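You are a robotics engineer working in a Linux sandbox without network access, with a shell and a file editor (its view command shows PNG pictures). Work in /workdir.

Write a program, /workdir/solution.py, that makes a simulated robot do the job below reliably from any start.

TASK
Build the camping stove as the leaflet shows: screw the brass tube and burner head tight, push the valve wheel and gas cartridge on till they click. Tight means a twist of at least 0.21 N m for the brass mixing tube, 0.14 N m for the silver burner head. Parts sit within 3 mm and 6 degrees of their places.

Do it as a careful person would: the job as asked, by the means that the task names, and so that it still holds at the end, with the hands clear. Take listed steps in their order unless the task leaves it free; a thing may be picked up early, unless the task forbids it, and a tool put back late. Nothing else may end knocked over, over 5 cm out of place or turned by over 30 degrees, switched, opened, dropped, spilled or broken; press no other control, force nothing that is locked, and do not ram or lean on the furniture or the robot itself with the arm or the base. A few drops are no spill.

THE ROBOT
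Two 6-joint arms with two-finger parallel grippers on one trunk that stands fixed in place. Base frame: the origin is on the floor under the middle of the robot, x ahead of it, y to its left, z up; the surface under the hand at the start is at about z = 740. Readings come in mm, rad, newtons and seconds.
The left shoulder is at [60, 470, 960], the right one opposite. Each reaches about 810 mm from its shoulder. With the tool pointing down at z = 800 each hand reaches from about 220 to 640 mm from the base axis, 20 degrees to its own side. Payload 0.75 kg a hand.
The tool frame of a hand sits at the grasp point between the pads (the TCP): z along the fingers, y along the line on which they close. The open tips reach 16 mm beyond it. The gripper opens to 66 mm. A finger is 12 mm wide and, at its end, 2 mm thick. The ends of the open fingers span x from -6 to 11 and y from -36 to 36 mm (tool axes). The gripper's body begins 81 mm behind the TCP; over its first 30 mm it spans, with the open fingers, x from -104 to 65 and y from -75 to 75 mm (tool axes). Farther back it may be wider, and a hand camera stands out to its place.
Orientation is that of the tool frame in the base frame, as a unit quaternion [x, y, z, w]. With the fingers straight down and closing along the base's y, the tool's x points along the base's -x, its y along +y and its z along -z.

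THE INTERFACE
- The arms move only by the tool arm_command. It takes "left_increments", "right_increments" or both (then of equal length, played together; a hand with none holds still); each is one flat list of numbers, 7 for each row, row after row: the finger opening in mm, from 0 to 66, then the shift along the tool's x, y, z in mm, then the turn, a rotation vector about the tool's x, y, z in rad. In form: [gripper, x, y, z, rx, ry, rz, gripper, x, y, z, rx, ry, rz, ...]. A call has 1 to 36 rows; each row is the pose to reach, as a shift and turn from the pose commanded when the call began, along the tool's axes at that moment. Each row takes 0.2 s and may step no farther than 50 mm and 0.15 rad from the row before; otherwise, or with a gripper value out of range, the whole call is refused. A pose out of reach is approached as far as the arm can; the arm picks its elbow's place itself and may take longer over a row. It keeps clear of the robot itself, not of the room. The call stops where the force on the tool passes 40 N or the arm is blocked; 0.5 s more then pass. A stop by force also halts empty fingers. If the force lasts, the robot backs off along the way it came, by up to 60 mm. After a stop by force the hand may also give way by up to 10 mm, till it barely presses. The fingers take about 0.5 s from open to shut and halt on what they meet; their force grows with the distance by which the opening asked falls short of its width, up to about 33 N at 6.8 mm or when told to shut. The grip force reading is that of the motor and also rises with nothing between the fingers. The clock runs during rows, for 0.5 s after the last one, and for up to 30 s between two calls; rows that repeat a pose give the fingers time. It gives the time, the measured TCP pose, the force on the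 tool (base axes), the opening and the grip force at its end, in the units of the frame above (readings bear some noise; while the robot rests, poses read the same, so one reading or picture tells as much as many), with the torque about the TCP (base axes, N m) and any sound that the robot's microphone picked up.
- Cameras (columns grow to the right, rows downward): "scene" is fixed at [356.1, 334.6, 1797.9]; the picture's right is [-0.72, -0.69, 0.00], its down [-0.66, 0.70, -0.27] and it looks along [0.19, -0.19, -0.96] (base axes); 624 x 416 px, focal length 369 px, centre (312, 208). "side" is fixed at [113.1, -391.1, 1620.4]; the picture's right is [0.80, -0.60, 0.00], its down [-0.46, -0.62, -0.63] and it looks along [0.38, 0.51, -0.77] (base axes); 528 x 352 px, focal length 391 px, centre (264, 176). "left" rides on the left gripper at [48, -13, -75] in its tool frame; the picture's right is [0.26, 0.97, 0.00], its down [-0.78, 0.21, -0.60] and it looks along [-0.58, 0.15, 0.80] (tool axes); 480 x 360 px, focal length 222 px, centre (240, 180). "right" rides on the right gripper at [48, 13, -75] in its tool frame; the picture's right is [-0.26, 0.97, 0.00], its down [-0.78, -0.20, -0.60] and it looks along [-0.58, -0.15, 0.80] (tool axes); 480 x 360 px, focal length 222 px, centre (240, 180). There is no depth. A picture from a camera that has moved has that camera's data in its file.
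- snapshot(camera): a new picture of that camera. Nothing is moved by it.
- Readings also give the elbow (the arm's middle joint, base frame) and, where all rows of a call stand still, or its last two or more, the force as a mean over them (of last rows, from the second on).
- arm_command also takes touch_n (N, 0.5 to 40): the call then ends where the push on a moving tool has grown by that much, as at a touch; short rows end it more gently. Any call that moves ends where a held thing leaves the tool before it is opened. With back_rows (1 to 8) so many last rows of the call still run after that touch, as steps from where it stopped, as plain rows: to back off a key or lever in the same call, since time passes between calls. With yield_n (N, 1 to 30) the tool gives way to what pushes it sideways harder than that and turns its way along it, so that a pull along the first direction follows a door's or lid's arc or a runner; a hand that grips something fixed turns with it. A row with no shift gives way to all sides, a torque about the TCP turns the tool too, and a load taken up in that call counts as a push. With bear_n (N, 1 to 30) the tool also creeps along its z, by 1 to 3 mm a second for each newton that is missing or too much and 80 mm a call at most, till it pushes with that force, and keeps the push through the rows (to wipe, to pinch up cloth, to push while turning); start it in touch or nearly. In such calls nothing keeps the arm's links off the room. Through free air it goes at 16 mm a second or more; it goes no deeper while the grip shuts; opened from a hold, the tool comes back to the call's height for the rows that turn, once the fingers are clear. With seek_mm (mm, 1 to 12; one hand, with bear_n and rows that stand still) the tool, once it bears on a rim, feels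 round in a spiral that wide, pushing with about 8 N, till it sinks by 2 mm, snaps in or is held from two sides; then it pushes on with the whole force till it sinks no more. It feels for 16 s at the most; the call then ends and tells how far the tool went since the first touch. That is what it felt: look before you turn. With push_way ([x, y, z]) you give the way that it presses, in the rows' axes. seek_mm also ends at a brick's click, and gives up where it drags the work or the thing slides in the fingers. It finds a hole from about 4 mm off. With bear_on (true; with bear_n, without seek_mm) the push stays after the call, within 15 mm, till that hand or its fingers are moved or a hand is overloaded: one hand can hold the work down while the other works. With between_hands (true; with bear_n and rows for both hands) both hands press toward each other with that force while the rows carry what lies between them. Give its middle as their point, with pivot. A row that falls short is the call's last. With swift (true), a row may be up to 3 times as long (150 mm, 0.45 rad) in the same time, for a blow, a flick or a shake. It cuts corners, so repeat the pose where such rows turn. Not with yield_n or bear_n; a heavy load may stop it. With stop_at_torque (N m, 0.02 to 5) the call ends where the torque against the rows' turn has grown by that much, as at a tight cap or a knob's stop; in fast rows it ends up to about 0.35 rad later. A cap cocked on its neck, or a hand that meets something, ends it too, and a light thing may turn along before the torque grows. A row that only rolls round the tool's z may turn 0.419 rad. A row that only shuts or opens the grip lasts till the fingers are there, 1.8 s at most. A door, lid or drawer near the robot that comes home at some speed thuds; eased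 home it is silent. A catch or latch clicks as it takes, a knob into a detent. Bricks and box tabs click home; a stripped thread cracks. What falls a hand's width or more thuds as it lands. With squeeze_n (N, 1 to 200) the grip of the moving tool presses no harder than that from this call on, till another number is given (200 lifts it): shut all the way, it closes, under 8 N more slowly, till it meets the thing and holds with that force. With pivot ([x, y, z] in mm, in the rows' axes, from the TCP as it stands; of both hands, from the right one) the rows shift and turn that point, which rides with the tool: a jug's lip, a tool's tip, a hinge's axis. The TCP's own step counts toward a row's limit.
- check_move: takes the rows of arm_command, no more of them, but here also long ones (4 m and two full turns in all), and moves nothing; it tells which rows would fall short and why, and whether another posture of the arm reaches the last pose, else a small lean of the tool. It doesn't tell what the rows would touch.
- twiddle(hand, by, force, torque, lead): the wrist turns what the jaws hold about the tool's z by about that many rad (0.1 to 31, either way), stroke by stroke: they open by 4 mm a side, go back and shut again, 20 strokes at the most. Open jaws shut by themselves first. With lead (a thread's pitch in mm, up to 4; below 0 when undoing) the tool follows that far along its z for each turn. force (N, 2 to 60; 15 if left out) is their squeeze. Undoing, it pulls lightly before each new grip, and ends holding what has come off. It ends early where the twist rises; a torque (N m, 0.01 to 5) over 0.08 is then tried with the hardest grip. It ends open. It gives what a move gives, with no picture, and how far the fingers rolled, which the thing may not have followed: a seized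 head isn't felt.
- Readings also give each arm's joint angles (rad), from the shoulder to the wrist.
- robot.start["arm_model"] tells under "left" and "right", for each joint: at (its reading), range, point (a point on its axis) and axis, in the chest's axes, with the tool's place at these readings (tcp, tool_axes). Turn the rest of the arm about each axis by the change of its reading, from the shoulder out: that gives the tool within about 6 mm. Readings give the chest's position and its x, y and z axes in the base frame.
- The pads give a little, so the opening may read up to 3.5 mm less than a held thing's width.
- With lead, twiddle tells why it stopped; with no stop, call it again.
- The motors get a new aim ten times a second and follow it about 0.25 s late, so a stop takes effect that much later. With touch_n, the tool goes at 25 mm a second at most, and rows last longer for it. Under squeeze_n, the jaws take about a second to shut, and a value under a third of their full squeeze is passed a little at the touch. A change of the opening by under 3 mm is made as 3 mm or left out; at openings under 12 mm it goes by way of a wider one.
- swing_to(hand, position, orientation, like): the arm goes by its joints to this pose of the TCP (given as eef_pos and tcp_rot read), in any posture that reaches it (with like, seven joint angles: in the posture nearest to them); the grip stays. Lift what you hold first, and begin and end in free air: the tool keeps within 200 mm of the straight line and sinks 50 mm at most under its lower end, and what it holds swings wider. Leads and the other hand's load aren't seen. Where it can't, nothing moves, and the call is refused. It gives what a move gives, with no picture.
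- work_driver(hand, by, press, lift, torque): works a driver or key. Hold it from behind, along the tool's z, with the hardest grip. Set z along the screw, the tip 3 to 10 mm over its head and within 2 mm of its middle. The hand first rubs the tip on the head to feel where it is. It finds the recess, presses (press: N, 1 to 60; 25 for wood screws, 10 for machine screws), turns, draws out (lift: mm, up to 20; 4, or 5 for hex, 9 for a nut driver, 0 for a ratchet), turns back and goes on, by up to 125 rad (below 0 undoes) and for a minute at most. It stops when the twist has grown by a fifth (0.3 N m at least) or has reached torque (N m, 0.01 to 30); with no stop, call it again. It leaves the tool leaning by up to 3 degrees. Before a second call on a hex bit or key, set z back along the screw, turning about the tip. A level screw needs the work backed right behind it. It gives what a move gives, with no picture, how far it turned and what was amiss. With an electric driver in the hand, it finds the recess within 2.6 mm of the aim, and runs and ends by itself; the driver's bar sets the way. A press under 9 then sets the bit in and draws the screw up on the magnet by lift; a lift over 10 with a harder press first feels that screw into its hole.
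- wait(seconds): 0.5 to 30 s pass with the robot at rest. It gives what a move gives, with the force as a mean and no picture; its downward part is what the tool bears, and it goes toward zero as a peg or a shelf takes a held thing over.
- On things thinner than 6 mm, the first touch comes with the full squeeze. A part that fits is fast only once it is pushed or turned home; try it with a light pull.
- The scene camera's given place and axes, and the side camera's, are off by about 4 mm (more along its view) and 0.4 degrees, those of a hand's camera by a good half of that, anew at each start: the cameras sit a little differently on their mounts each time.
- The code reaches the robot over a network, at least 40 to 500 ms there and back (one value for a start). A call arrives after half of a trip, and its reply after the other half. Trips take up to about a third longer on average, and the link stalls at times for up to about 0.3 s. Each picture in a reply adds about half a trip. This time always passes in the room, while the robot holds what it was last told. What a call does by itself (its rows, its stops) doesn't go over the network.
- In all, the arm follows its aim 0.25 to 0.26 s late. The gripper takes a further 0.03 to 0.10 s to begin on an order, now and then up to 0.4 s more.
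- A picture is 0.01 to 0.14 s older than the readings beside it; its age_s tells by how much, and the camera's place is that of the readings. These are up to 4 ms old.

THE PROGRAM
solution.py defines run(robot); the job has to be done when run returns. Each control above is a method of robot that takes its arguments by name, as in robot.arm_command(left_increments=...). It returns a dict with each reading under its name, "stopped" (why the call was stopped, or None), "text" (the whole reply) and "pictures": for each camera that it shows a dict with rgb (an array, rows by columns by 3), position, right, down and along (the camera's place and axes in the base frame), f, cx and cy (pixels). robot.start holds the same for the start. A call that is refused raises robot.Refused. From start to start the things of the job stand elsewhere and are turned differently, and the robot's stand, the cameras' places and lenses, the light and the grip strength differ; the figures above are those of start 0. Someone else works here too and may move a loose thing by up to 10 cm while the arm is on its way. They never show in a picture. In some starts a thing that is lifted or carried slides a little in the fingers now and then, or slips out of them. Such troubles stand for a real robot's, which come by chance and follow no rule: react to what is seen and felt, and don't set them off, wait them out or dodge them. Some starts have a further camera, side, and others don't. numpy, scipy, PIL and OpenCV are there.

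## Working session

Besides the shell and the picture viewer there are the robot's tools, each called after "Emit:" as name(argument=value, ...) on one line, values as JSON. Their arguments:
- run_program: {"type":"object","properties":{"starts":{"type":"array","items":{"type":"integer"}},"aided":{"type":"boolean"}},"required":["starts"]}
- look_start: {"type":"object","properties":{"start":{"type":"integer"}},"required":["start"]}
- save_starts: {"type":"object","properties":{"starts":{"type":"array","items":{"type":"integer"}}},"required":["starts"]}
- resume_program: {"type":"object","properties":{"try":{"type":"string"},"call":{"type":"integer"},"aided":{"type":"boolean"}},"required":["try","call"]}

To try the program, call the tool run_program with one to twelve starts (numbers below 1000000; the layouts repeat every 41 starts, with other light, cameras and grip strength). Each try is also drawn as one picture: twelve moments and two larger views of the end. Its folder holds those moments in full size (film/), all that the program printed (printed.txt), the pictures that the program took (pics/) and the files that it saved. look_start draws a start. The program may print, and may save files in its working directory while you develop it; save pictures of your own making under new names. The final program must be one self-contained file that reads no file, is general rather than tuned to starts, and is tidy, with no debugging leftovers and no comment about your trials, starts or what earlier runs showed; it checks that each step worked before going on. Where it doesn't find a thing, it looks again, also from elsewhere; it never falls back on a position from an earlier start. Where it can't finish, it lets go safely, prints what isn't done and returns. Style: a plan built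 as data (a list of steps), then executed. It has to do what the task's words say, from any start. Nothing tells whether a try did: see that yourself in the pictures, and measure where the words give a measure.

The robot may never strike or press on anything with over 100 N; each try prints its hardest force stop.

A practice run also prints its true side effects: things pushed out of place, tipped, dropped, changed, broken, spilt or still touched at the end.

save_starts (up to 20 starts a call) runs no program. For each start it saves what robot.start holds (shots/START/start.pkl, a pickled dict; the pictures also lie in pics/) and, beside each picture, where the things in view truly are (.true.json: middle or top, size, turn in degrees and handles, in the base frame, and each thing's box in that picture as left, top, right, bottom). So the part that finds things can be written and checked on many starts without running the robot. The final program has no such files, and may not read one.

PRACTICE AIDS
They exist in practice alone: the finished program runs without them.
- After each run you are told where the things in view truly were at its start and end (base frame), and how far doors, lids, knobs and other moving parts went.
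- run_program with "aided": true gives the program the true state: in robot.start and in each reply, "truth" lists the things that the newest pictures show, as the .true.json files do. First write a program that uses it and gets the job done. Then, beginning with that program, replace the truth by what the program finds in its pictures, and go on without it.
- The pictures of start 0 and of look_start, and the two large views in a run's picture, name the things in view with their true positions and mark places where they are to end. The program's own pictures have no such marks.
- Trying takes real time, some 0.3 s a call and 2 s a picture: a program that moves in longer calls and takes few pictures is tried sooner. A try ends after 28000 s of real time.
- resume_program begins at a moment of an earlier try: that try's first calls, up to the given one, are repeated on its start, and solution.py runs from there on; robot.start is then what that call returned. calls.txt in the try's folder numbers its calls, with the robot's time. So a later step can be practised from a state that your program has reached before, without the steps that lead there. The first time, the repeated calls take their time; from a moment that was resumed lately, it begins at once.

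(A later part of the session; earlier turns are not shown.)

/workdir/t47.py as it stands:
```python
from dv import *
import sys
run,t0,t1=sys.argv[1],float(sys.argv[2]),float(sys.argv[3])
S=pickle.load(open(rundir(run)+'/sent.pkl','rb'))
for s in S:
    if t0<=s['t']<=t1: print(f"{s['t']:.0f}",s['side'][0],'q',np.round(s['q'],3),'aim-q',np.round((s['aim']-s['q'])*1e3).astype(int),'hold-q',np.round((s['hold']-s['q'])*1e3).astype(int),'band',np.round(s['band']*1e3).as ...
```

```bash
cd /workdir; python t47.py 046_start628 280 325 | cut -c1-170; echo; python t47.py 046_start651 2474 2512 | cut -c1-170;  echo; python t47.py 046_start621 1836 1860 | cut -c1-170
```

```text
281 l q [-0.37  0.6   1.87  0.77  1.02 -2.35] aim-q [ 43  17  41 -29  27  16] hold-q [  6 -18  -4  -1  -2   7] band [ 3 15  6  3  4  4] [33. 14. 10.] 
283 l q [-0.37  0.59  1.89  0.78  1.02 -2.35] aim-q [ 47  17  46 -28  25  17] hold-q [  6 -18  -4  -1  -2   7] band [ 3 15  6  3  4  4] [32. 16. 13.] 
286 l q [-0.37  0.59  1.9   0.78  1.01 -2.35] aim-q [ 49  13  56 -24  21  12] hold-q [  6 -18  -4  -1  -2   7] band [ 3 15  6  3  4  4] [-9. -4.  0.] STOP
287 l q [-0.37  0.59  1.9   0.78  1.01 -2.35] aim-q [  5 -18  -3  -1  -3   5] hold-q [  6 -18  -4  -1  -2   7] band [ 3 15  6  3  4  4] [-9. -3.  1.] 
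289 l q [-0.37  0.59  1.9   0.78  1.01 -2.36] aim-q [  6 -19  -2  -3  -4  10] hold-q [  6 -18  -4  -1  -2   7] band [ 3 15  6  3  4  4] [-3. -1.  1.] 
292 l q [-0.43  0.52  1.86  0.71  1.13 -2.31] aim-q [  5 -37  -3  -4  -3   8] hold-q [  6 -18  -4  -1  -2   7] band [ 3 15  6  3  4  4] [ 1. -1. -8.] 
294 l q [-0.47  0.5   1.82  0.68  1.19 -2.3 ] aim-q [  3 -34  -8  -4   5   9] hold-q [  6 -18  -5  -1  -2   7] band [ 3 15  6  3  4  4] [ 0. -1. -8.] 
298 l q [-0.4   0.59  1.87  0.75  1.05 -2.35] aim-q [  8 -14  10  -2  -5   2] hold-q [  6 -19  -1  -1   0   6] band [ 3 15  6  3  5  4] [1. 1. 4.] 
300 l q [-0.4   0.6   1.88  0.78  1.03 -2.36] aim-q [ 34   6  16   2 -31  -4] hold-q [  6 -24   2  -3   0   6] band [ 2 14  6  3  5  4] [-6.  6. 26.] 
302 l q [-0.41  0.6   1.88  0.78  1.03 -2.36] aim-q [ 49  21  10  -2 -26  -7] hold-q [ 20 -17   5  -2 -10   3] band [ 4 16  7  3  5  4] [-8. 11. 34.] 
304 l q [-0.4   0.6   1.88  0.79  1.03 -2.36] aim-q [ 63  28  11 -13 -36  -5] hold-q [ 31 -10   5  -2 -13   1] band [ 4 19  7  3  6  4] [ 0. -1.  1.] STOP
305 l q [-0.41  0.6   1.88  0.79  1.03 -2.36] aim-q [ 31 -10   5  -2 -13   3] hold-q [ 31 -10   5  -2 -13   1] band [ 4 19  7  3  6  4] [ 0. -2. -1.] 
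307 l q [-0.41  0.6   1.88  0.78  1.04 -2.37] aim-q [ 32 -10   5  -1 -15   5] hold-q [ 31 -10   5  -2 -13   1] band [ 4 19  7  3  6  4] [-0.  1.  1.] 
310 l q [-0.47  0.53  1.84  0.71  1.15 -2.32] aim-q [ 31 -26   0   3 -10   4] hold-q [ 31 -10   4  -2 -13   1] band [ 4 19  7  3  6  4] [ 1.  0. -8.] 
312 l q [-0.48  0.5   1.82  0.67  1.19 -2.3 ] aim-q [ 33 -27  -2  -2  -8   5] hold-q [ 31 -10   4  -2 -13   1] band [ 4 19  7  3  6  4] [-0. -0. -7.] 
316 l q [-0.4   0.6   1.88  0.75  1.05 -2.35] aim-q [ 33  -4  13   0 -17   2] hold-q [ 37  -9   5   0 -13   1] band [ 4 18  7  3  6  4] [1. 1. 5.] 
319 l q [-0.39  0.6   1.89  0.78  1.03 -2.36] aim-q [ 53  21  15   5 -39  -8] hold-q [ 33 -15   6  -1 -12   4] band [ 4 16  7  3  6  4] [-5.  6. 26.] 
321 l q [-0.4   0.6   1.89  0.79  1.03 -2.36] aim-q [ 66  33  12  -4 -42 -10] hold-q [ 42  -7   7   0 -20   0] band [ 5 19  7  3  6  4] [-10.   6.  35.] 
323 l q [-0.4   0.6   1.89  0.79  1.03 -2.36] aim-q [ 73  42  13  -5 -48 -19] hold-q [ 51  -1   7   0 -24  -2] band [ 5 21  7  3  7  4] [-0. -1. -1.] STOP
324 l q [-0.4   0.6   1.89  0.79  1.03 -2.36] aim-q [ 50   0   7   2 -24  -2] hold-q [ 51  -1   7   0 -24  -2] band [ 5 21  7  3  7  4] [-1. -1. -0.] 

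2475 r q [ 0.62  1.09  0.81 -0.17  0.53 -0.96] aim-q [ -3  -4 -25   8   6 -13] hold-q [ -1 -18 -14   2  -2  -6] band [ 3 11  5  2  4  1] [-17. -12.   4.] 
2476 r q [ 0.62  1.1   0.8  -0.18  0.54 -0.96] aim-q [ -3  -9 -16   9  -1 -13] hold-q [ -1 -17 -16   4  -1  -8] band [ 3 11  6  2  4  1] [7. 4. 6.] 
2479 r q [ 0.62  1.08  0.76 -0.14  0.69 -1.01] aim-q [   0 -169  -62   19  114  -20] hold-q [ -1 -26 -22   4  -5  -4] band [ 3 11  6  2  4  1] [4. 3. 1.] STOP
2481 r q [ 0.62  1.07  0.72 -0.12  0.81 -1.02] aim-q [   0 -189  -74   17  132  -37] hold-q [ -1 -25 -22   4  -4  -5] band [ 3 11  6  2  4  1] [-4. -2.  1.] STOP
2484 r q [ 0.62  1.06  0.69 -0.11  0.93 -1.04] aim-q [  -1 -184  -73   14  121  -20] hold-q [ -1 -25 -21   4  -4  -5] band [ 3 11  6  2  4  1] [-4. -3.  1.] STOP
2486 r q [ 0.62  1.05  0.67 -0.11  1.04 -1.05] aim-q [  -1 -183  -88   12  134  -20] hold-q [ -1 -25 -21   4  -3  -6] band [ 3 11  6  2  4  1] [ 4.  3. -1.] STOP
2488 r q [ 0.62  1.05  0.64 -0.1   1.16 -1.06] aim-q [  -1 -190  -73   11  132  -19] hold-q [ -1 -25 -21   4  -3  -6] band [ 3 11  6  2  4  1] [ 2.  2. -0.] STOP
2492 r q [ 0.62  0.92  0.56 -0.1   1.4  -1.09] aim-q [  0 -61 -28   6   1  -7] hold-q [ -1 -23 -21   4  -3  -6] band [ 3 11  6  2  4  1] [ 6.  5. -9.] 
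2493 r q [ 0.62  0.92  0.56 -0.1   1.36 -1.09] aim-q [ -1 -30 -12   5  -7  -3] hold-q [ -1 -24 -21   4  -3  -6] band [ 3 11  6  2  4  1] [5. 3. 1.] 
2497 r q [ 0.62  0.92  0.78 -0.1   1.14 -1.07] aim-q [ -1 -21 -16   1  -4  -1] hold-q [ -1 -23 -21   4  -3  -6] band [ 3 11  6  2  4  1] [ 1. -0.  1.] 
2500 r q [ 0.62  0.84  0.73 -0.1   1.32 -1.08] aim-q [ -1 -63 -24   5   0  -6] hold-q [ -1 -23 -21   4  -3  -6] band [ 3 11  6  2  4  1] [  6.   4. -10.] 
2501 r q [ 0.62  0.84  0.73 -0.1   1.28 -1.08] aim-q [ -1 -33 -15   3  -5  -2] hold-q [ -1 -23 -21   4  -3  -6] band [ 3 11  6  2  4  1] [7. 4. 0.] 
2505 r q [ 0.62  0.84  0.92 -0.1   1.08 -1.06] aim-q [ -1 -23  -9   1  -8  -1] hold-q [ -1 -23 -21   4  -3  -6] band [ 3 11  6  2  4  1] [1. 0. 2.] 
2508 r q [ 0.62  0.76  0.88 -0.1   1.25 -1.07] aim-q [  0 -63 -24   5   1  -8] hold-q [ -1 -22 -21   4  -3  -6] band [ 3 11  6  2  4  1] [  8.   5. -10.] 
2509 r q [ 0.62  0.76  0.88 -0.1   1.21 -1.07] aim-q [  0 -32 -11   4  -7  -1] hold-q [ -1 -22 -21   4  -3  -6] band [ 3 11  6  2  4  1] [6. 4. 0.] 

1836 r q [ 0.65  1.1   0.8  -0.25  0.53 -0.93] aim-q [ -3 -12  -5   3   3  -3] hold-q [ -1 -18 -10   0  -7   2] band [ 3 10  5  2  4  1] [4. 4. 2.] 
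1838 r q [ 0.65  1.1   0.8  -0.25  0.53 -0.93] aim-q [ -2 -12  -5   3   4  -1] hold-q [ -1 -18 -10   0  -6   1] band [ 3 10  5  2  4  1] [3. 3. 4.] 
1840 r q [ 0.64  1.08  0.76 -0.19  0.68 -0.98] aim-q [   4 -171  -55   22  113  -40] hold-q [ -1 -26 -16   0 -10   5] band [ 3 10  5  2  4  1] [-13.  -9.   0.] STOP
1842 r q [ 0.64  1.07  0.73 -0.17  0.8  -1.02] aim-q [   0 -184  -68   17  115  -16] hold-q [ -1 -26 -16   0  -9   5] band [ 3 10  5  2  4  1] [6. 4. 0.] STOP
1846 r q [ 0.64  0.95  0.64 -0.14  1.05 -1.07] aim-q [ -2 -70  -9   2 -16   2] hold-q [ -1 -25 -16   0  -9   4] band [ 3 10  5  2  4  1] [  7.   5. -11.] 
1847 r q [ 0.64  0.95  0.65 -0.14  1.02 -1.07] aim-q [ -2 -39  -2  -1 -24   7] hold-q [ -1 -25 -16   0  -9   5] band [ 3 10  5  2  4  1] [-1. -1. -2.] 
1851 r q [ 0.64  0.95  0.85 -0.17  0.81 -1.02] aim-q [ -1 -28  -5  -1 -19   5] hold-q [ -1 -25 -16   0  -9   5] band [ 3 10  5  2  4  1] [4. 2. 1.] 
1854 r q [ 0.64  0.87  0.79 -0.15  0.98 -1.05] aim-q [ -2 -68 -10   3 -16   0] hold-q [ -1 -24 -16   0  -9   4] band [ 3 10  5  2  4  1] [  5.   4. -10.] 
1855 r q [ 0.64  0.86  0.8  -0.15  0.94 -1.05] aim-q [ -2 -37  -4  -2 -20   6] hold-q [ -1 -24 -16   0  -9   5] band [ 3 10  5  2  4  1] [9. 7. 0.] 
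1859 r q [ 0.64  0.86  1.   -0.18  0.73 -1.  ] aim-q [ -2 -26  -4  -1 -21   7] hold-q [ -1 -24 -16   0  -9   5] band [ 3 10  5  2  4  1] [2. 2. 2.] 
```

```bash
cd /workdir; ls; wc -l src/*.py; cat mk.sh
```

```text
ba.py
ba_body.py
ba_dish.py
ba_finger.py
ba_plate.py
dev.py
dv.py
ed.py
ins.py
mk.sh
mk2.sh
mkall.sh
mock.py
mont.py
old
ortho.py
p.py
pics
rev.py
runs
shots
solution.py
src
start0
summ.py
t.py
t10.py
t11.py
t12.py
t13.py
t14.py
t15.py
t16.py
t17.py
t18.py
t19.py
t2.py
t20.py
t21.py
t22.py
t23.py
t24.py
t25.py
t26.py
t27.py
t28.py
t29.py
t3.py
t30.py
t31.py
t32.py
t33.py
t34.py
t35.py
t36.py
t37.py
t38.py
t39.py
t4.py
t40.py
t41.py
t42.py
t43.py
t44.py
t45.py
t46.py
t47.py
t5.py
t6.py
t7.py
t8.py
t9.py
v
vf.py
   226 src/a_geom.py
   172 src/b_vis.py
    78 src/c_kin.py
   124 src/d_things.py
     1 src/e0.py
     1 src/e14.py
    45 src/e15.py
    17 src/e16.py
    17 src/e17.py
    26 src/e18.py
    15 src/e19.py
     9 src/e20.py
   309 src/e_arm.py
    41 src/explib.py
   255 src/f_bench.py
   258 src/g_grasp.py
   193 src/h_find.py
   523 src/i_skill.py
   209 src/j_plan.py
    65 src/x_dev.py
    49 src/x_exp.py
  2633 total
#!/bin/bash
cd /workdir; cat src/a_geom.py src/b_vis.py src/c_kin.py src/d_things.py src/e_arm.py src/f_bench.py $(ls src/[g-k]_*.py 2>/dev/null) src/x_dev.py src/$1.py > solution.py; python -c "exec(open('solution.py').read())"
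```

```bash
cd /workdir; cat src/e_arm.py
```

```text
# ---------------------------------------------------------------- one arm
DOWN = pose(R=np.diag([-1.0, 1.0, -1.0]))


class Trouble(Exception):
    """Something went wrong that calls for another attempt."""


class Stopped(Trouble):
    """A move was cut short."""


class Arm:
    """An arm that learns how its readings err and how far its joints lag behind their commands.

    error holds the joints' offsets (6), their give under the arm's weight (2), the shift of the
    board (3), the camera's seat (6), and what is left in the present posture (6).
    """

    LASTING = np.r_[[0.015, 0.02, 0.02, 0.03, 0.035, 0.03], 0.002, 0.004, 8, 8, 6, 1.3, 1.0, 2.5, [0.003] * 3]
    PASSING = np.r_[[0.35] * 3, [0.002] * 3]
    BANDS = np.array([2.7, 14, 5.5, 2.5, 4.5, 3.5]) * 1e-3  # friction holds a joint within these
    SCATTER = np.array([1.1, 1.8, 2.3, 2.2, 3.2, 2.0]) * 1e-3  # and this is how evenly it lands
    STIFFNESS = np.array([70, 265, 227, 60, 105, 10.4])  # N m for each rad by which a joint is held back
    SAG = 0.0024  # rad for each N m of the arm's own weight

    def __init__(self, robot, side, sounds):
        self.robot, self.side, self.sounds, self.reply = robot, side, sounds, robot.start
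        self.chain = Chain(robot.start, side)
        self.aim = self.q = self.read()
        self.mount = inv(self.chain.tool(self.q)) @ Picture(robot.start["pictures"][side]).given
        self.parking = self.chain.solve(shift(290, 490 * np.sign(self.chain.shoulder[1]), 1040) @ DOWN)
        self.board = np.eye(4)
        self.opening, self.squeeze = 66.0, 200
        self.held, self.least_gap, self.haste = None, 0.0, 1.0
        self.error = np.zeros(23)
        self.cov = np.diag(np.r_[self.LASTING, self.PASSING] ** 2)
        self.lag = np.c_[np.zeros(6), self.BANDS]
        self.lag_cov = np.array([np.diag([0.007, 0.25 * band]) ** 2 for band in self.BANDS])
        self.way = np.zeros(6)

    def reading(self, name):
        return np.array(self.reply[f"{self.side}_{name}"])

    @property
    def gap(self):
        return float(self.reading("finger_gap"))

    def read(self):
        """The joint angles, refined by the more finely given position."""
        q = self.reading("joint angles")[Chain.USED]
        J, miss = self.chain.jacobian(q)[:3], self.reading("eef_pos") - self.chain.tool(q)[:3, 3]
        return q + J.T @ np.linalg.solve(J @ J.T + 1e4 * np.eye(3), miss)

    # Where the hand truly is, in the board's frame.
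    def offsets(self, q, error):
        return error[:6] + np.r_[0, error[6:8] * self.chain.torques(q), 0, 0, 0]

    def tool(self, q=None, error=None):
        q, error = self.q if q is None else q, self.error if error is None else error
        T = self.chain.tool(q + self.offsets(q, error))
        return inv(self.board) @ shift(*error[8:11]) @ T @ nudge(error[17:])

    def seat(self, error=None):
        return self.mount @ nudge((self.error if error is None else error)[11:17])

    def camera(self, error=None):
        return self.tool(error=error) @ self.seat(error)

    def viewing(self, point, heading, tilt, distance, row):
        """The tool's pose in which the camera sees a point from that far, in that row of its picture."""
        R = rot(EZ * heading) @ rot(EY * -tilt) @ DOWN[:3, :3]
        return pose(point - R @ put(self.seat(), unit([0, (row - 180) / 222, 1]) * distance), R)

    def bearing(self, point):
        """The direction in which a point lies from the shoulder."""
        x, y, _ = point - put(inv(self.board), self.chain.shoulder)
        return np.arctan2(y, x)

    def distance(self, point):
        """How far a point is from the shoulder."""
        return np.linalg.norm(put(self.board, point) - self.chain.shoulder)

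    def solve(self, T, near=None):
        """The readings at which the tool has the pose T, or None where the arm can't take it."""
        goal = shift(*-self.error[8:11]) @ self.board @ T @ inv(nudge(self.error[17:]))
        if self.chain.stretch(goal) > 603:
            return None
        q = self.chain.solve(goal, near)
        q = q - self.offsets(q, self.error)
        inside = (q > self.chain.low + 0.04).all() and (q < self.chain.high - 0.04).all()
        return q if inside and abs(q[4]) > 0.12 else None

    def expect(self):
        """How the board, as the camera sees it, shifts with the errors."""
        here = self.camera()
        steps = 1e-5 * np.eye(23)
        return np.array([gap(inv(here), inv(self.camera(self.error + d))) for d in steps]).T / 1e-5

    def learn(self, fit, J):
        gain = self.cov @ J.T @ fit.stiffness
        self.error = self.error + gain @ fit.x
        self.cov = self.cov - gain @ (fit.prior - fit.cov) @ gain.T

    def unsettle(self, distance):
        """Allows for the board having slid and turned by about so many mm."""
        self.cov[[0, 8, 9], [0, 8, 9]] += (distance * np.array([0.002, 1.2, 1.2])) ** 2

    # Moving.
    def give(self, q, force, point):
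        """By how much the joints give way when a point of the tool exerts a force."""
        J, lever = self.chain.jacobian(q), self.chain.tool(q)[:3, :3] @ point
        return (J[:3].T @ force + J[3:].T @ np.cross(lever, force)) / 1000 / self.STIFFNESS

    def holding(self, q):
        """The command that would hold the arm and its load in a posture, if it had no friction."""
        aim = q + self.lag[:, 0] - self.SAG * np.r_[0, self.chain.torques(q), 0, 0, 0]
        if self.held:
            aim += self.give(q, WEIGHTS.get(self.held.shape, 0) * EZ, put(self.held.rest, self.held.shape.ball[0]))
        return aim

    def begin(self):
        """Goes to the parking posture, and has it commanded outright, so that all later steps count from it."""
        self.follow([self.parking])
        T = self.chain.tool(self.parking)
        with suppress(self.robot.Refused):
            self.note(self.robot.swing_to(hand=self.side, position=T[:3, 3].tolist(),
                                          orientation=Rotation.from_matrix(T[:3, :3]).as_quat().tolist(),
                                          like=np.insert(self.parking, 2, 0).tolist()))
            self.aim, self.lag[:, 0] = self.parking, 0

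    def note(self, reply):
        """Takes in new readings."""
        self.reply, before = reply, self.q
        self.q = self.read()
        self.sounds += re.findall("snap|pop", str(reply.get("heard")))
        keep = np.r_[np.ones(17), np.full(6, np.exp(-np.abs(self.q - before).sum()))]
        self.error = self.error * keep
        self.cov = self.cov * np.outer(keep, keep) + np.diag((1 - keep ** 2) * np.r_[self.LASTING, self.PASSING] ** 2)

    def send(self, aims, **options):
        """Commands these joint angles, one row each."""
        for first in range(0, len(aims), 30):
            part, origin = aims[first:first + 30], self.chain.tool(self.aim)
            rows = [float(v) for q in part for v in (self.opening, *gap(origin, self.chain.tool(q)))]
            try:
                self.note(self.robot.arm_command(**{f"{self.side}_increments": rows}, **options))
            except self.robot.Refused as refusal:
                raise Trouble(f"a move of the {self.side} hand was refused: {refusal}") from None
            self.aim = part[-1]
            stopped, short = self.reply["stopped"], "out of reach" in self.reply["text"]
            if stopped or short:
                self.aim = self.holding(self.q) + self.way * self.lag[:, 1] * (not stopped)
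                self.haste = max(0.25, self.haste * (0.6 if "force" in str(stopped) else 1))
                self.way = np.zeros(6)
                self.lag_cov[:, 0, 0] += 0.005 ** 2
            if self.held and (self.gap < self.least_gap or "left the tool" in str(stopped)):
                thing, self.held = self.held, None
                thing.lose()
                raise Trouble(f"the {thing.name} slipped out of the {self.side} hand")
            if stopped or short:
                raise Stopped(f"the {self.side} hand was stopped: {stopped or 'out of reach'}")

    def follow(self, path, pace=1.0, free=True):
        """Goes through these readings. Each joint's command leads by the lag that is expected."""
        path = np.array([self.q, *path])
        poses = [self.chain.tool(q) for q in path]
        steps = np.array([gap(A, B) for A, B in zip(poses, poses[1:])])
        reach = np.abs(np.diff(path, axis=0))
        cost = np.maximum(np.linalg.norm(steps[:, :3], axis=1) / 30, np.linalg.norm(steps[:, 3:], axis=1) / 0.11)
        cost = np.maximum(cost, np.maximum(reach[:, :3].sum(1) / 0.07, reach[:, 3:].sum(1) / 0.13))
        # In a stretched arm, friction reads as a great force, and more so at speed.
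        limit = self.haste * np.clip([(602 - self.chain.stretch(T)) / 55 for T in poses[1:]], 0.25, 1)
        clock = np.r_[0, np.cumsum(cost / np.minimum(pace, limit))]
        ticks = [clock[-1]]
        for step in np.minimum(1, 0.2 * 1.6 ** np.minimum(np.arange(999), 9)):
            if ticks[0] - step <= 0:
                break
            ticks.insert(0, ticks[0] - step)
        aims, last, at, moved = [], self.aim, self.q, np.zeros(6, bool)
        aim = last.clip(*(self.holding(self.q) + side * np.abs(self.lag[:, 1]) for side in (-1, 1)))
        for t in ticks:
            q = np.array([np.interp(t, clock, column) for column in path.T])
            go = np.abs(q - at) > 0.0008
            go |= moved & ((q - at) * self.way > 0)
            self.way = np.where(go, np.sign(q - at), self.way)
            aim = np.where(go, self.holding(q) + self.way * self.lag[:, 1], aim)
            aims += self.between(last, aim)
            last, at, moved = aim, np.where(go, q, at), moved | go
        travel = reach.sum(0)
        self.send(aims + [aim])
        if free:
            miss = aim - self.holding(self.q) - self.way * self.lag[:, 1]
            for j in np.flatnonzero(moved):
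                h, P = np.array([1, self.way[j]]), self.lag_cov[j]
                P += np.diag([0.002 ** 2 * min(travel.sum(), 2) + 0.0004 ** 2, (0.03 * self.BANDS[j]) ** 2])
                gain = P @ h / (h @ P @ h + (self.SCATTER[j] + 0.01 * min(travel[j], 0.1)) ** 2)
                self.lag[j] += gain * miss[j]
                P -= np.outer(gain, h @ P)

    def between(self, a, b):
        """Rows from a to b that are short enough."""
        step = gap(self.chain.tool(a), self.chain.tool(b))
        n = int(max(np.linalg.norm(step[:3]) / 47, np.linalg.norm(step[3:]) / 0.14)) + 1
        return [a + (b - a) * (k + 1) / n for k in range(n)]

    def line(self, T, start=None):
        """The readings along a straight way of the tool to T, and whether the arm gets all the way."""
        q = self.q if start is None else start
        A = self.tool(q)
        step = gap(A, T)
        n = int(max(np.linalg.norm(step[:3]) / 8, np.linalg.norm(step[3:]) / 0.05)) + 1
        path = []
        for k in range(n):
            q = self.solve(A @ nudge(step * (k + 1) / n), q)
            if q is None:
                break
            path.append(q)
        return path, len(path) == n

    def glide(self, T, partly=False, **options):
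        """Moves the tool straight to T, or, if partly will do, as far as it gets."""
        path, whole = self.line(T)
        if not (whole or partly):
            raise Trouble(f"the {self.side} hand can't reach that far")
        if path:
            self.follow(path, **options)

    def flex(self, shoulder, elbow):
        """Turns the commands of these two joints evenly by so much, while the tool keeps its orientation."""
        R, aims = self.chain.tool(self.aim)[:3, :3], [self.aim]
        for share in np.linspace(0, 1, int(max(abs(shoulder), abs(elbow)) / 0.012) + 2)[1:]:
            wrist = self.chain.frames(self.aim + share * np.array([0, shoulder, elbow, 0, 0, 0]))[4][:3, 3]
            aims.append(self.chain.solve(pose(wrist + self.chain.hand * R[:, 2], R), aims[-1]))
        with suppress(Stopped):
            self.send(aims[1:])
        NOTE("  flex", shoulder, elbow, self.reading("wrist_force"), self.tool()[:3, 3], self.chain.stretch(self.chain.tool(self.q)))

    def haul(self):
        """Lifts a heavy load and draws it in, if the arm is stretched.

        There the frictions of shoulder and elbow read as a force that stops the arm, unless they
        cancel: so the two always turn the same way, up and down by turns.
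        """
        for _ in range(8):
            if self.chain.stretch(self.chain.tool(self.q)) < 545:
                break
            rise = 0.04 + max(0, 110 - self.held.height) / 800
            self.flex(-rise, -rise / 2)
            if self.held.height > 60:
                self.flex(0.03, 0.015)
                self.flex(0.01, min(0.25, (self.held.height - 40) / 320))

    def relax(self):
        """Commands the posture that the arm has come to, so that it no longer presses."""
        aim = self.holding(self.q)
        self.send(list(np.linspace(self.aim, aim, int(np.abs(aim - self.aim).max() / 0.03) + 2)[1:]))
        self.way = np.zeros(6)

    def bear(self, q, force, point):
        """Commands the joints so far beyond the posture q that a point of the tool exerts this force.

        The robot takes an arm that trails far for blocked, so the rest of a great force is put on only briefly.
        """
        give = self.give(q, force, point)
        lead = give + give.clip(-self.lag[:, 1], self.lag[:, 1])
        peak = self.holding(q) + lead
        trail = np.linalg.norm(gap(self.chain.tool(self.q), self.chain.tool(peak))[:3])
        aim = peak - lead * max(0, 1 - 66 / trail)
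        rows = max(3, int(np.abs(aim - self.aim).max() / 0.015))
        self.send([*np.linspace(self.aim, aim, rows + 1)[1:], aim, aim])
        if trail > 66:
            peak = aim + (peak - aim) * min(1, 135 / (trail - 66))
            self.send([peak, peak, peak, aim, aim], swift=True)

    def trim(self, goal, lead, slack):
        """The readings that best bring the frame lead (in the tool) to goal, and the present misfit.

        Each joint that moves adds its scatter, so only those are used that are worth it.
        """
        here = self.tool() @ lead
        miss = gap(here, goal) / slack
        J = np.array([gap(here, self.tool(self.q + d) @ lead) / slack for d in 1e-5 * np.eye(6)]).T / 1e-5
        noise = (J ** 2).sum(0) * self.SCATTER ** 2
        best = miss @ miss, np.zeros(6)
        for used in itertools.product((0, 1), repeat=6):
            A = J * used
            step = np.linalg.solve(A.T @ A + np.eye(6) / 0.05 ** 2, A.T @ miss)
            cost = ((miss - J @ step) ** 2).sum() + 0.6 * noise @ used
            best = min(best, (cost, step), key=lambda pair: pair[0])
        return self.q + best[1], miss @ miss

    def settle(self, goal, lead=np.eye(4), slack=(0.7, 0.7, 0.9), tries=4):
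        """Corrects the posture till the frame lead is about within slack (mm, its own axes) of goal."""
        for _ in range(tries):
            q, misfit = self.trim(goal, lead, np.r_[slack, [0.015] * 3])
            if misfit < 2 or np.abs(q - self.q).max() < 0.0008:
                break
            self.follow([q])
        if np.linalg.norm(gap(self.tool() @ lead, goal)[:3]) > 9:
            raise Trouble(f"the {self.side} hand doesn't get to where it should")

    def grip(self, opening, squeeze=200):
        """Opens or shuts the fingers; they press no harder than squeeze (N)."""
        self.opening = float(opening)
        self.send([self.aim] * 4, **({} if squeeze == self.squeeze else {"squeeze_n": squeeze}))
        self.squeeze = squeeze
```

```bash
cd /workdir; cat src/j_plan.py
```

```text
# ---------------------------------------------------------------- the job
# Ways to coax a part over its seat's rim: (to a depth in mm, or with a force in N; amount; turn in rad).
STRAIGHT = [("depth", 6, 0), ("depth", 9, 0), ("force", 7, 0)]
GENTLE = [("depth", 6, 0), ("depth", 9, 0)]
TURNING = [("depth", 6, 0), ("depth", 9, -0.12), ("depth", 10, 0.12), ("depth", 10, 0), ("force", 14, 0)]
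LEVEL = [("depth", 3, 0), ("force", 3, 0), ("force", 6, 0), ("force", 9, 0)]

# The leaflet's steps: the part, what bears it, its seat (pose, rim, inside, coaxing), and how it is brought home.
Step = namedtuple("Step", "part bearer seat finish options", defaults=[{}])
PLAN = [
    Step("dish", "body", (shift(z=38.44) @ turn(EZ, np.pi / 2), 10.8, 2.5, STRAIGHT), Fitter.lay_in),
    Step("tube", "body", (shift(z=50.44), 12.3, 6.5, TURNING), Fitter.screw_on, dict(thread=3.7, twist=0.26, least=0.16)),
    # The head sits on the tube, so its twist goes through the tube's thread, too.
    Step("head", "body", (shift(z=76.4), 9, 6.9, TURNING), Fitter.screw_on, dict(thread=5.5, twist=0.3, least=0.26)),
    Step("wheel", "body", (shift(0, -94.1, 52.6), 9.9, 6, TURNING), Fitter.click_on),
    *[Step(f"pot arm {k + 1}", "dish", (ARM_MOUTHS[j] @ shift(z=-11), 11, 6.3, GENTLE), Fitter.lay_in)
      for k, j in enumerate((2, 0, 1))],
    *[Step(f"petal {k + 1}", "dish", (PETAL_MOUTHS[j] @ shift(z=-10), 10, 5.3, GENTLE), Fitter.lay_in)
      for k, j in enumerate((3, 2, 1, 0, 4, 5))],
    Step("cartridge", "body", (shift(0, -116.6, 33) @ turn(EX, np.pi / 2), 8.3, 6.2, LEVEL, 1.2), Fitter.plug_in),
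]


class Builder(Fitter):
    """Gets ready, carries out the steps, and deals with what goes wrong."""

    def prepare(self):
        bench = self.bench
        for arm in bench.arms:
            arm.begin()
        self.finder.find_board()
        self.finder.survey()
        for arm in (bench.right, bench.left):
            self.attempt(lambda: self.calibrate(arm))
        for thing in self.things.values():
            thing.landmark = thing.shape is BOARD
            if thing.shape in (PETAL, POT_ARM):
                thing.rest = pose(thing.rest[:3, 3])
        if bench.left.board[0, 3] > 490:
            first = self.finder.cameras[self.finder.fixed[0]]
            self.attempt(lambda: self.draw_near(first))
        for step in PLAN[1:4]:
            with suppress(Trouble):
                self.finder.locate(self.things[step.part])
        self.attempt(self.make_room, PLAN[0])

    def calibrate(self, arm):
        """Looks at the stove and the racks from several sides, to learn how the readings err."""
        bench, seen = self.bench, 0
        bench.park(bench.other(arm))
        point = np.array([0, 50 if arm is bench.left else -30, 20])
        for heading, distance in ((0, 340), (1.0, 300), (-1.0, 290), (0, 230), (1.9, 260), (-1.9, 260), (-0.5, 200)):
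            seen += bench.visit(arm, point, heading, 0.1, distance) and bench.look(arm).located
        if seen < 3:
            raise Trouble(f"the {arm.side} hand doesn't recognise the stove")

    def draw_near(self, first):
        """Swings a far board toward the robot by a rack, till the hands reach the stove's far side.

        first is where the scene camera was at first in the board's frame; the stove goes 44 mm.
        """
        bench, arm, camera = self.bench, self.bench.left, self.finder.fixed[0]
        tool, corner = pinch(ARM_RACKS[-1][:3, 3] + 5.5 * EZ, -0.6, -np.pi / 2), shift(165, -500)
        bench.park(bench.right)
        arm.opening = 44.0
        self.hover(arm, tool @ shift(z=-75))
        for back in (20, 0):
            bench.look(arm)
            arm.glide(tool @ shift(z=-back), pace=0.5)
        arm.settle(tool)
        arm.grip(0)
        if not 22 < arm.gap < 30:
            raise Trouble("the fingers haven't got the board's rack")
        force, middle = 3.0, np.array([0, -34, 0])
        try:
            while force < 25:
                picture, now = self.finder.overview(camera, slid=4)
                left = 44.5 - np.linalg.norm(put(first @ inv(now), middle) - middle)
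                NOTE("pull", force, left, gap(inv(first), inv(now)) * [1, 1, 1, 57, 57, 57], gap(tool, arm.tool()) * [1, 1, 1, 57, 57, 57], arm.reading("wrist_force"))
                before = arm.tool()[:3, 3]
                if left < 2 or np.linalg.norm(before - tool[:3, 3]) > 85:
                    break
                lever, start, step = before - corner[:3, 3], tool[:3, 3] - corner[:3, 3], min(8, 1.3 * left)
                angle = np.arctan2(np.cross(start, lever)[2], start @ lever) + step / np.linalg.norm(lever)
                q = arm.solve(corner @ turn(EZ, angle) @ inv(corner) @ tool, arm.q)
                if q is None:
                    break
                arm.bear(q, force * unit(np.cross(EZ, lever)) - 3 * EZ, PADS)
                force += 2.4 * (1 - np.linalg.norm(arm.tool()[:3, 3] - before) / step)
            arm.relax()
            arm.grip(44)
        finally:
            picture, now = self.finder.overview(camera, slid=4)
            bench.shift_board(picture.given @ inv(now))
            self.finder.cameras = {camera: now}
            for hand in bench.arms:
                hand.unsettle(2)
        arm.glide(arm.tool() @ shift(z=-75), pace=0.5, free=False)

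    def seat(self, step):
        return Seat(self.things[step.bearer], *step.seat)

    def move_aside(self, step, spot):
        """Stands a step's part elsewhere, well away from a spot."""
        planner, thing, seat = self.planner, self.things[step.part], self.seat(step)
        planner.blocked.append((spot, 125))
        _, take, stop = planner.halt(thing, planner.takes(thing), planner.options(thing, seat.T, seat.out))
        planner.blocked.pop()
        NOTE("aside", thing.name, _, stop and stop.T[:2, 3])
        if take:
            self.pick(thing, take)
            self.set_down(thing, stop)
        elif thing.holder:
            raise Trouble(f"there is nowhere to stand the {thing.name}")

    def make_room(self):
        """Moves small parts that the growing stove would bar the way to, or that lie where the dish changes hands."""
        planner, dish, seat = self.planner, self.things["dish"], self.seat(PLAN[0])
        small, built = {self.things[step.part]: step for step in PLAN[1:4]}, {dish: seat.T}
        for thing, step in sorted(small.items(), key=lambda item: not item[0].holder):
            with self.bench.supposing(built):
                later = easiest(planner.takes(thing))
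            if thing.holder or not thing.lost and later > min(easiest(planner.takes(thing)) + 3, 20):
                self.move_aside(step, np.zeros(3))
            built[thing] = self.seat(step).T
        sets, halt = planner.options(dish, seat.T, seat.out), planner.spots[0]
        for thing in sorted(small, key=lambda thing: np.linalg.norm(thing.spot - halt)):
            takes = planner.takes(dish)
            if not takes or thing.lost or planner.direct(takes, sets)[0] < 4 or planner.halt(dish, takes, sets)[0] < 15:
                break
            self.move_aside(small[thing], halt)

    def carry_out(self, step):
        thing, seat = self.things[step.part], self.seat(step)
        NOTE("STEP", step.part)
        reach = seat.inside if step.finish is Fitter.lay_in else seat.rim
        if thing.lost or not (SORTS[thing.shape].flat or thing.holder or seat.contains(thing)):
            self.finder.locate(thing)
        if thing.holder or not seat.contains(thing, reach):
            way = self.fetch(thing, seat)
            self.bench.sounds.clear()
            self.insert(thing, way, seat)
        step.finish(self, thing, seat, **step.options)

    def review(self):
        """Looks over the parts that only stand in their sockets; gives the steps that have come undone."""
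        NOTE("STEP", "review")
        steps = {self.things[step.part]: step for step in PLAN if step.bearer == "dish"}
        seats = {thing: self.seat(step) for thing, step in steps.items()}
        found = self.look_round(min(self.bench.arms, key=lambda arm: arm.distance(np.zeros(3))), seats)
        return [step for thing, step in steps.items() if not self.judge(thing, seats[thing], found[thing])]

    def attempt(self, action, step=None):
        """Does something, with several attempts if need be."""
        for more in reversed(range(7)):
            try:
                return action()
            except Trouble as trouble:
                NOTE("TROUBLE", trouble)
                if not more:
                    raise
                print(f"Trying again: {trouble}.")
                self.back_off(step)

    def back_off(self, step):
        """Takes the hands out of the work; what is held stays held."""
        bench = self.bench
        for arm in sorted(bench.arms, key=lambda arm: arm.held is not None):
            with suppress(Trouble):
                if arm.held:
                    seat = self.seat(step)
                    out = seat.T[:3, 2] if seat.contains(arm.held, seat.rim + 20) else EZ
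                    arm.relax()
                    arm.glide(pose(out * (50 if SORTS[arm.held.shape].flat else 25)) @ arm.tool(),
                              partly=True, pace=0.4, free=False)
                elif bench.clearance(arm, arm.q) < 15:
                    self.withdraw(arm, min(66, max(arm.opening, arm.gap + 18)))

    def clear_away(self):
        """Puts down what is still held and takes the hands away."""
        for arm in self.bench.arms:
            thing = arm.held
            for T in itertools.islice(self.planner.free_spots(thing), 30) if thing else ():
                for way in self.planner.carries(thing, T @ SORTS[thing.shape].rests[0], LIFT).values():
                    with suppress(Trouble):
                        self.set_down(thing, way)
                if not arm.held:
                    break
            with suppress(Trouble):
                self.bench.park(arm)


def run(robot):
    builder, steps = Builder(robot), list(PLAN)
    try:
        builder.prepare()
        for _ in range(3):
            if steps:
                while steps:
                    builder.attempt(lambda: builder.carry_out(steps[0]), steps[0])
                    steps.pop(0)
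                steps = builder.attempt(builder.review)
    except Trouble as trouble:
        print(f"Stopping: {trouble}.")
        builder.back_off(steps[0] if steps else None)
    builder.clear_away()
    print(f"Not done: {', '.join(step.part for step in steps)}." if steps else "The stove is built.")
```

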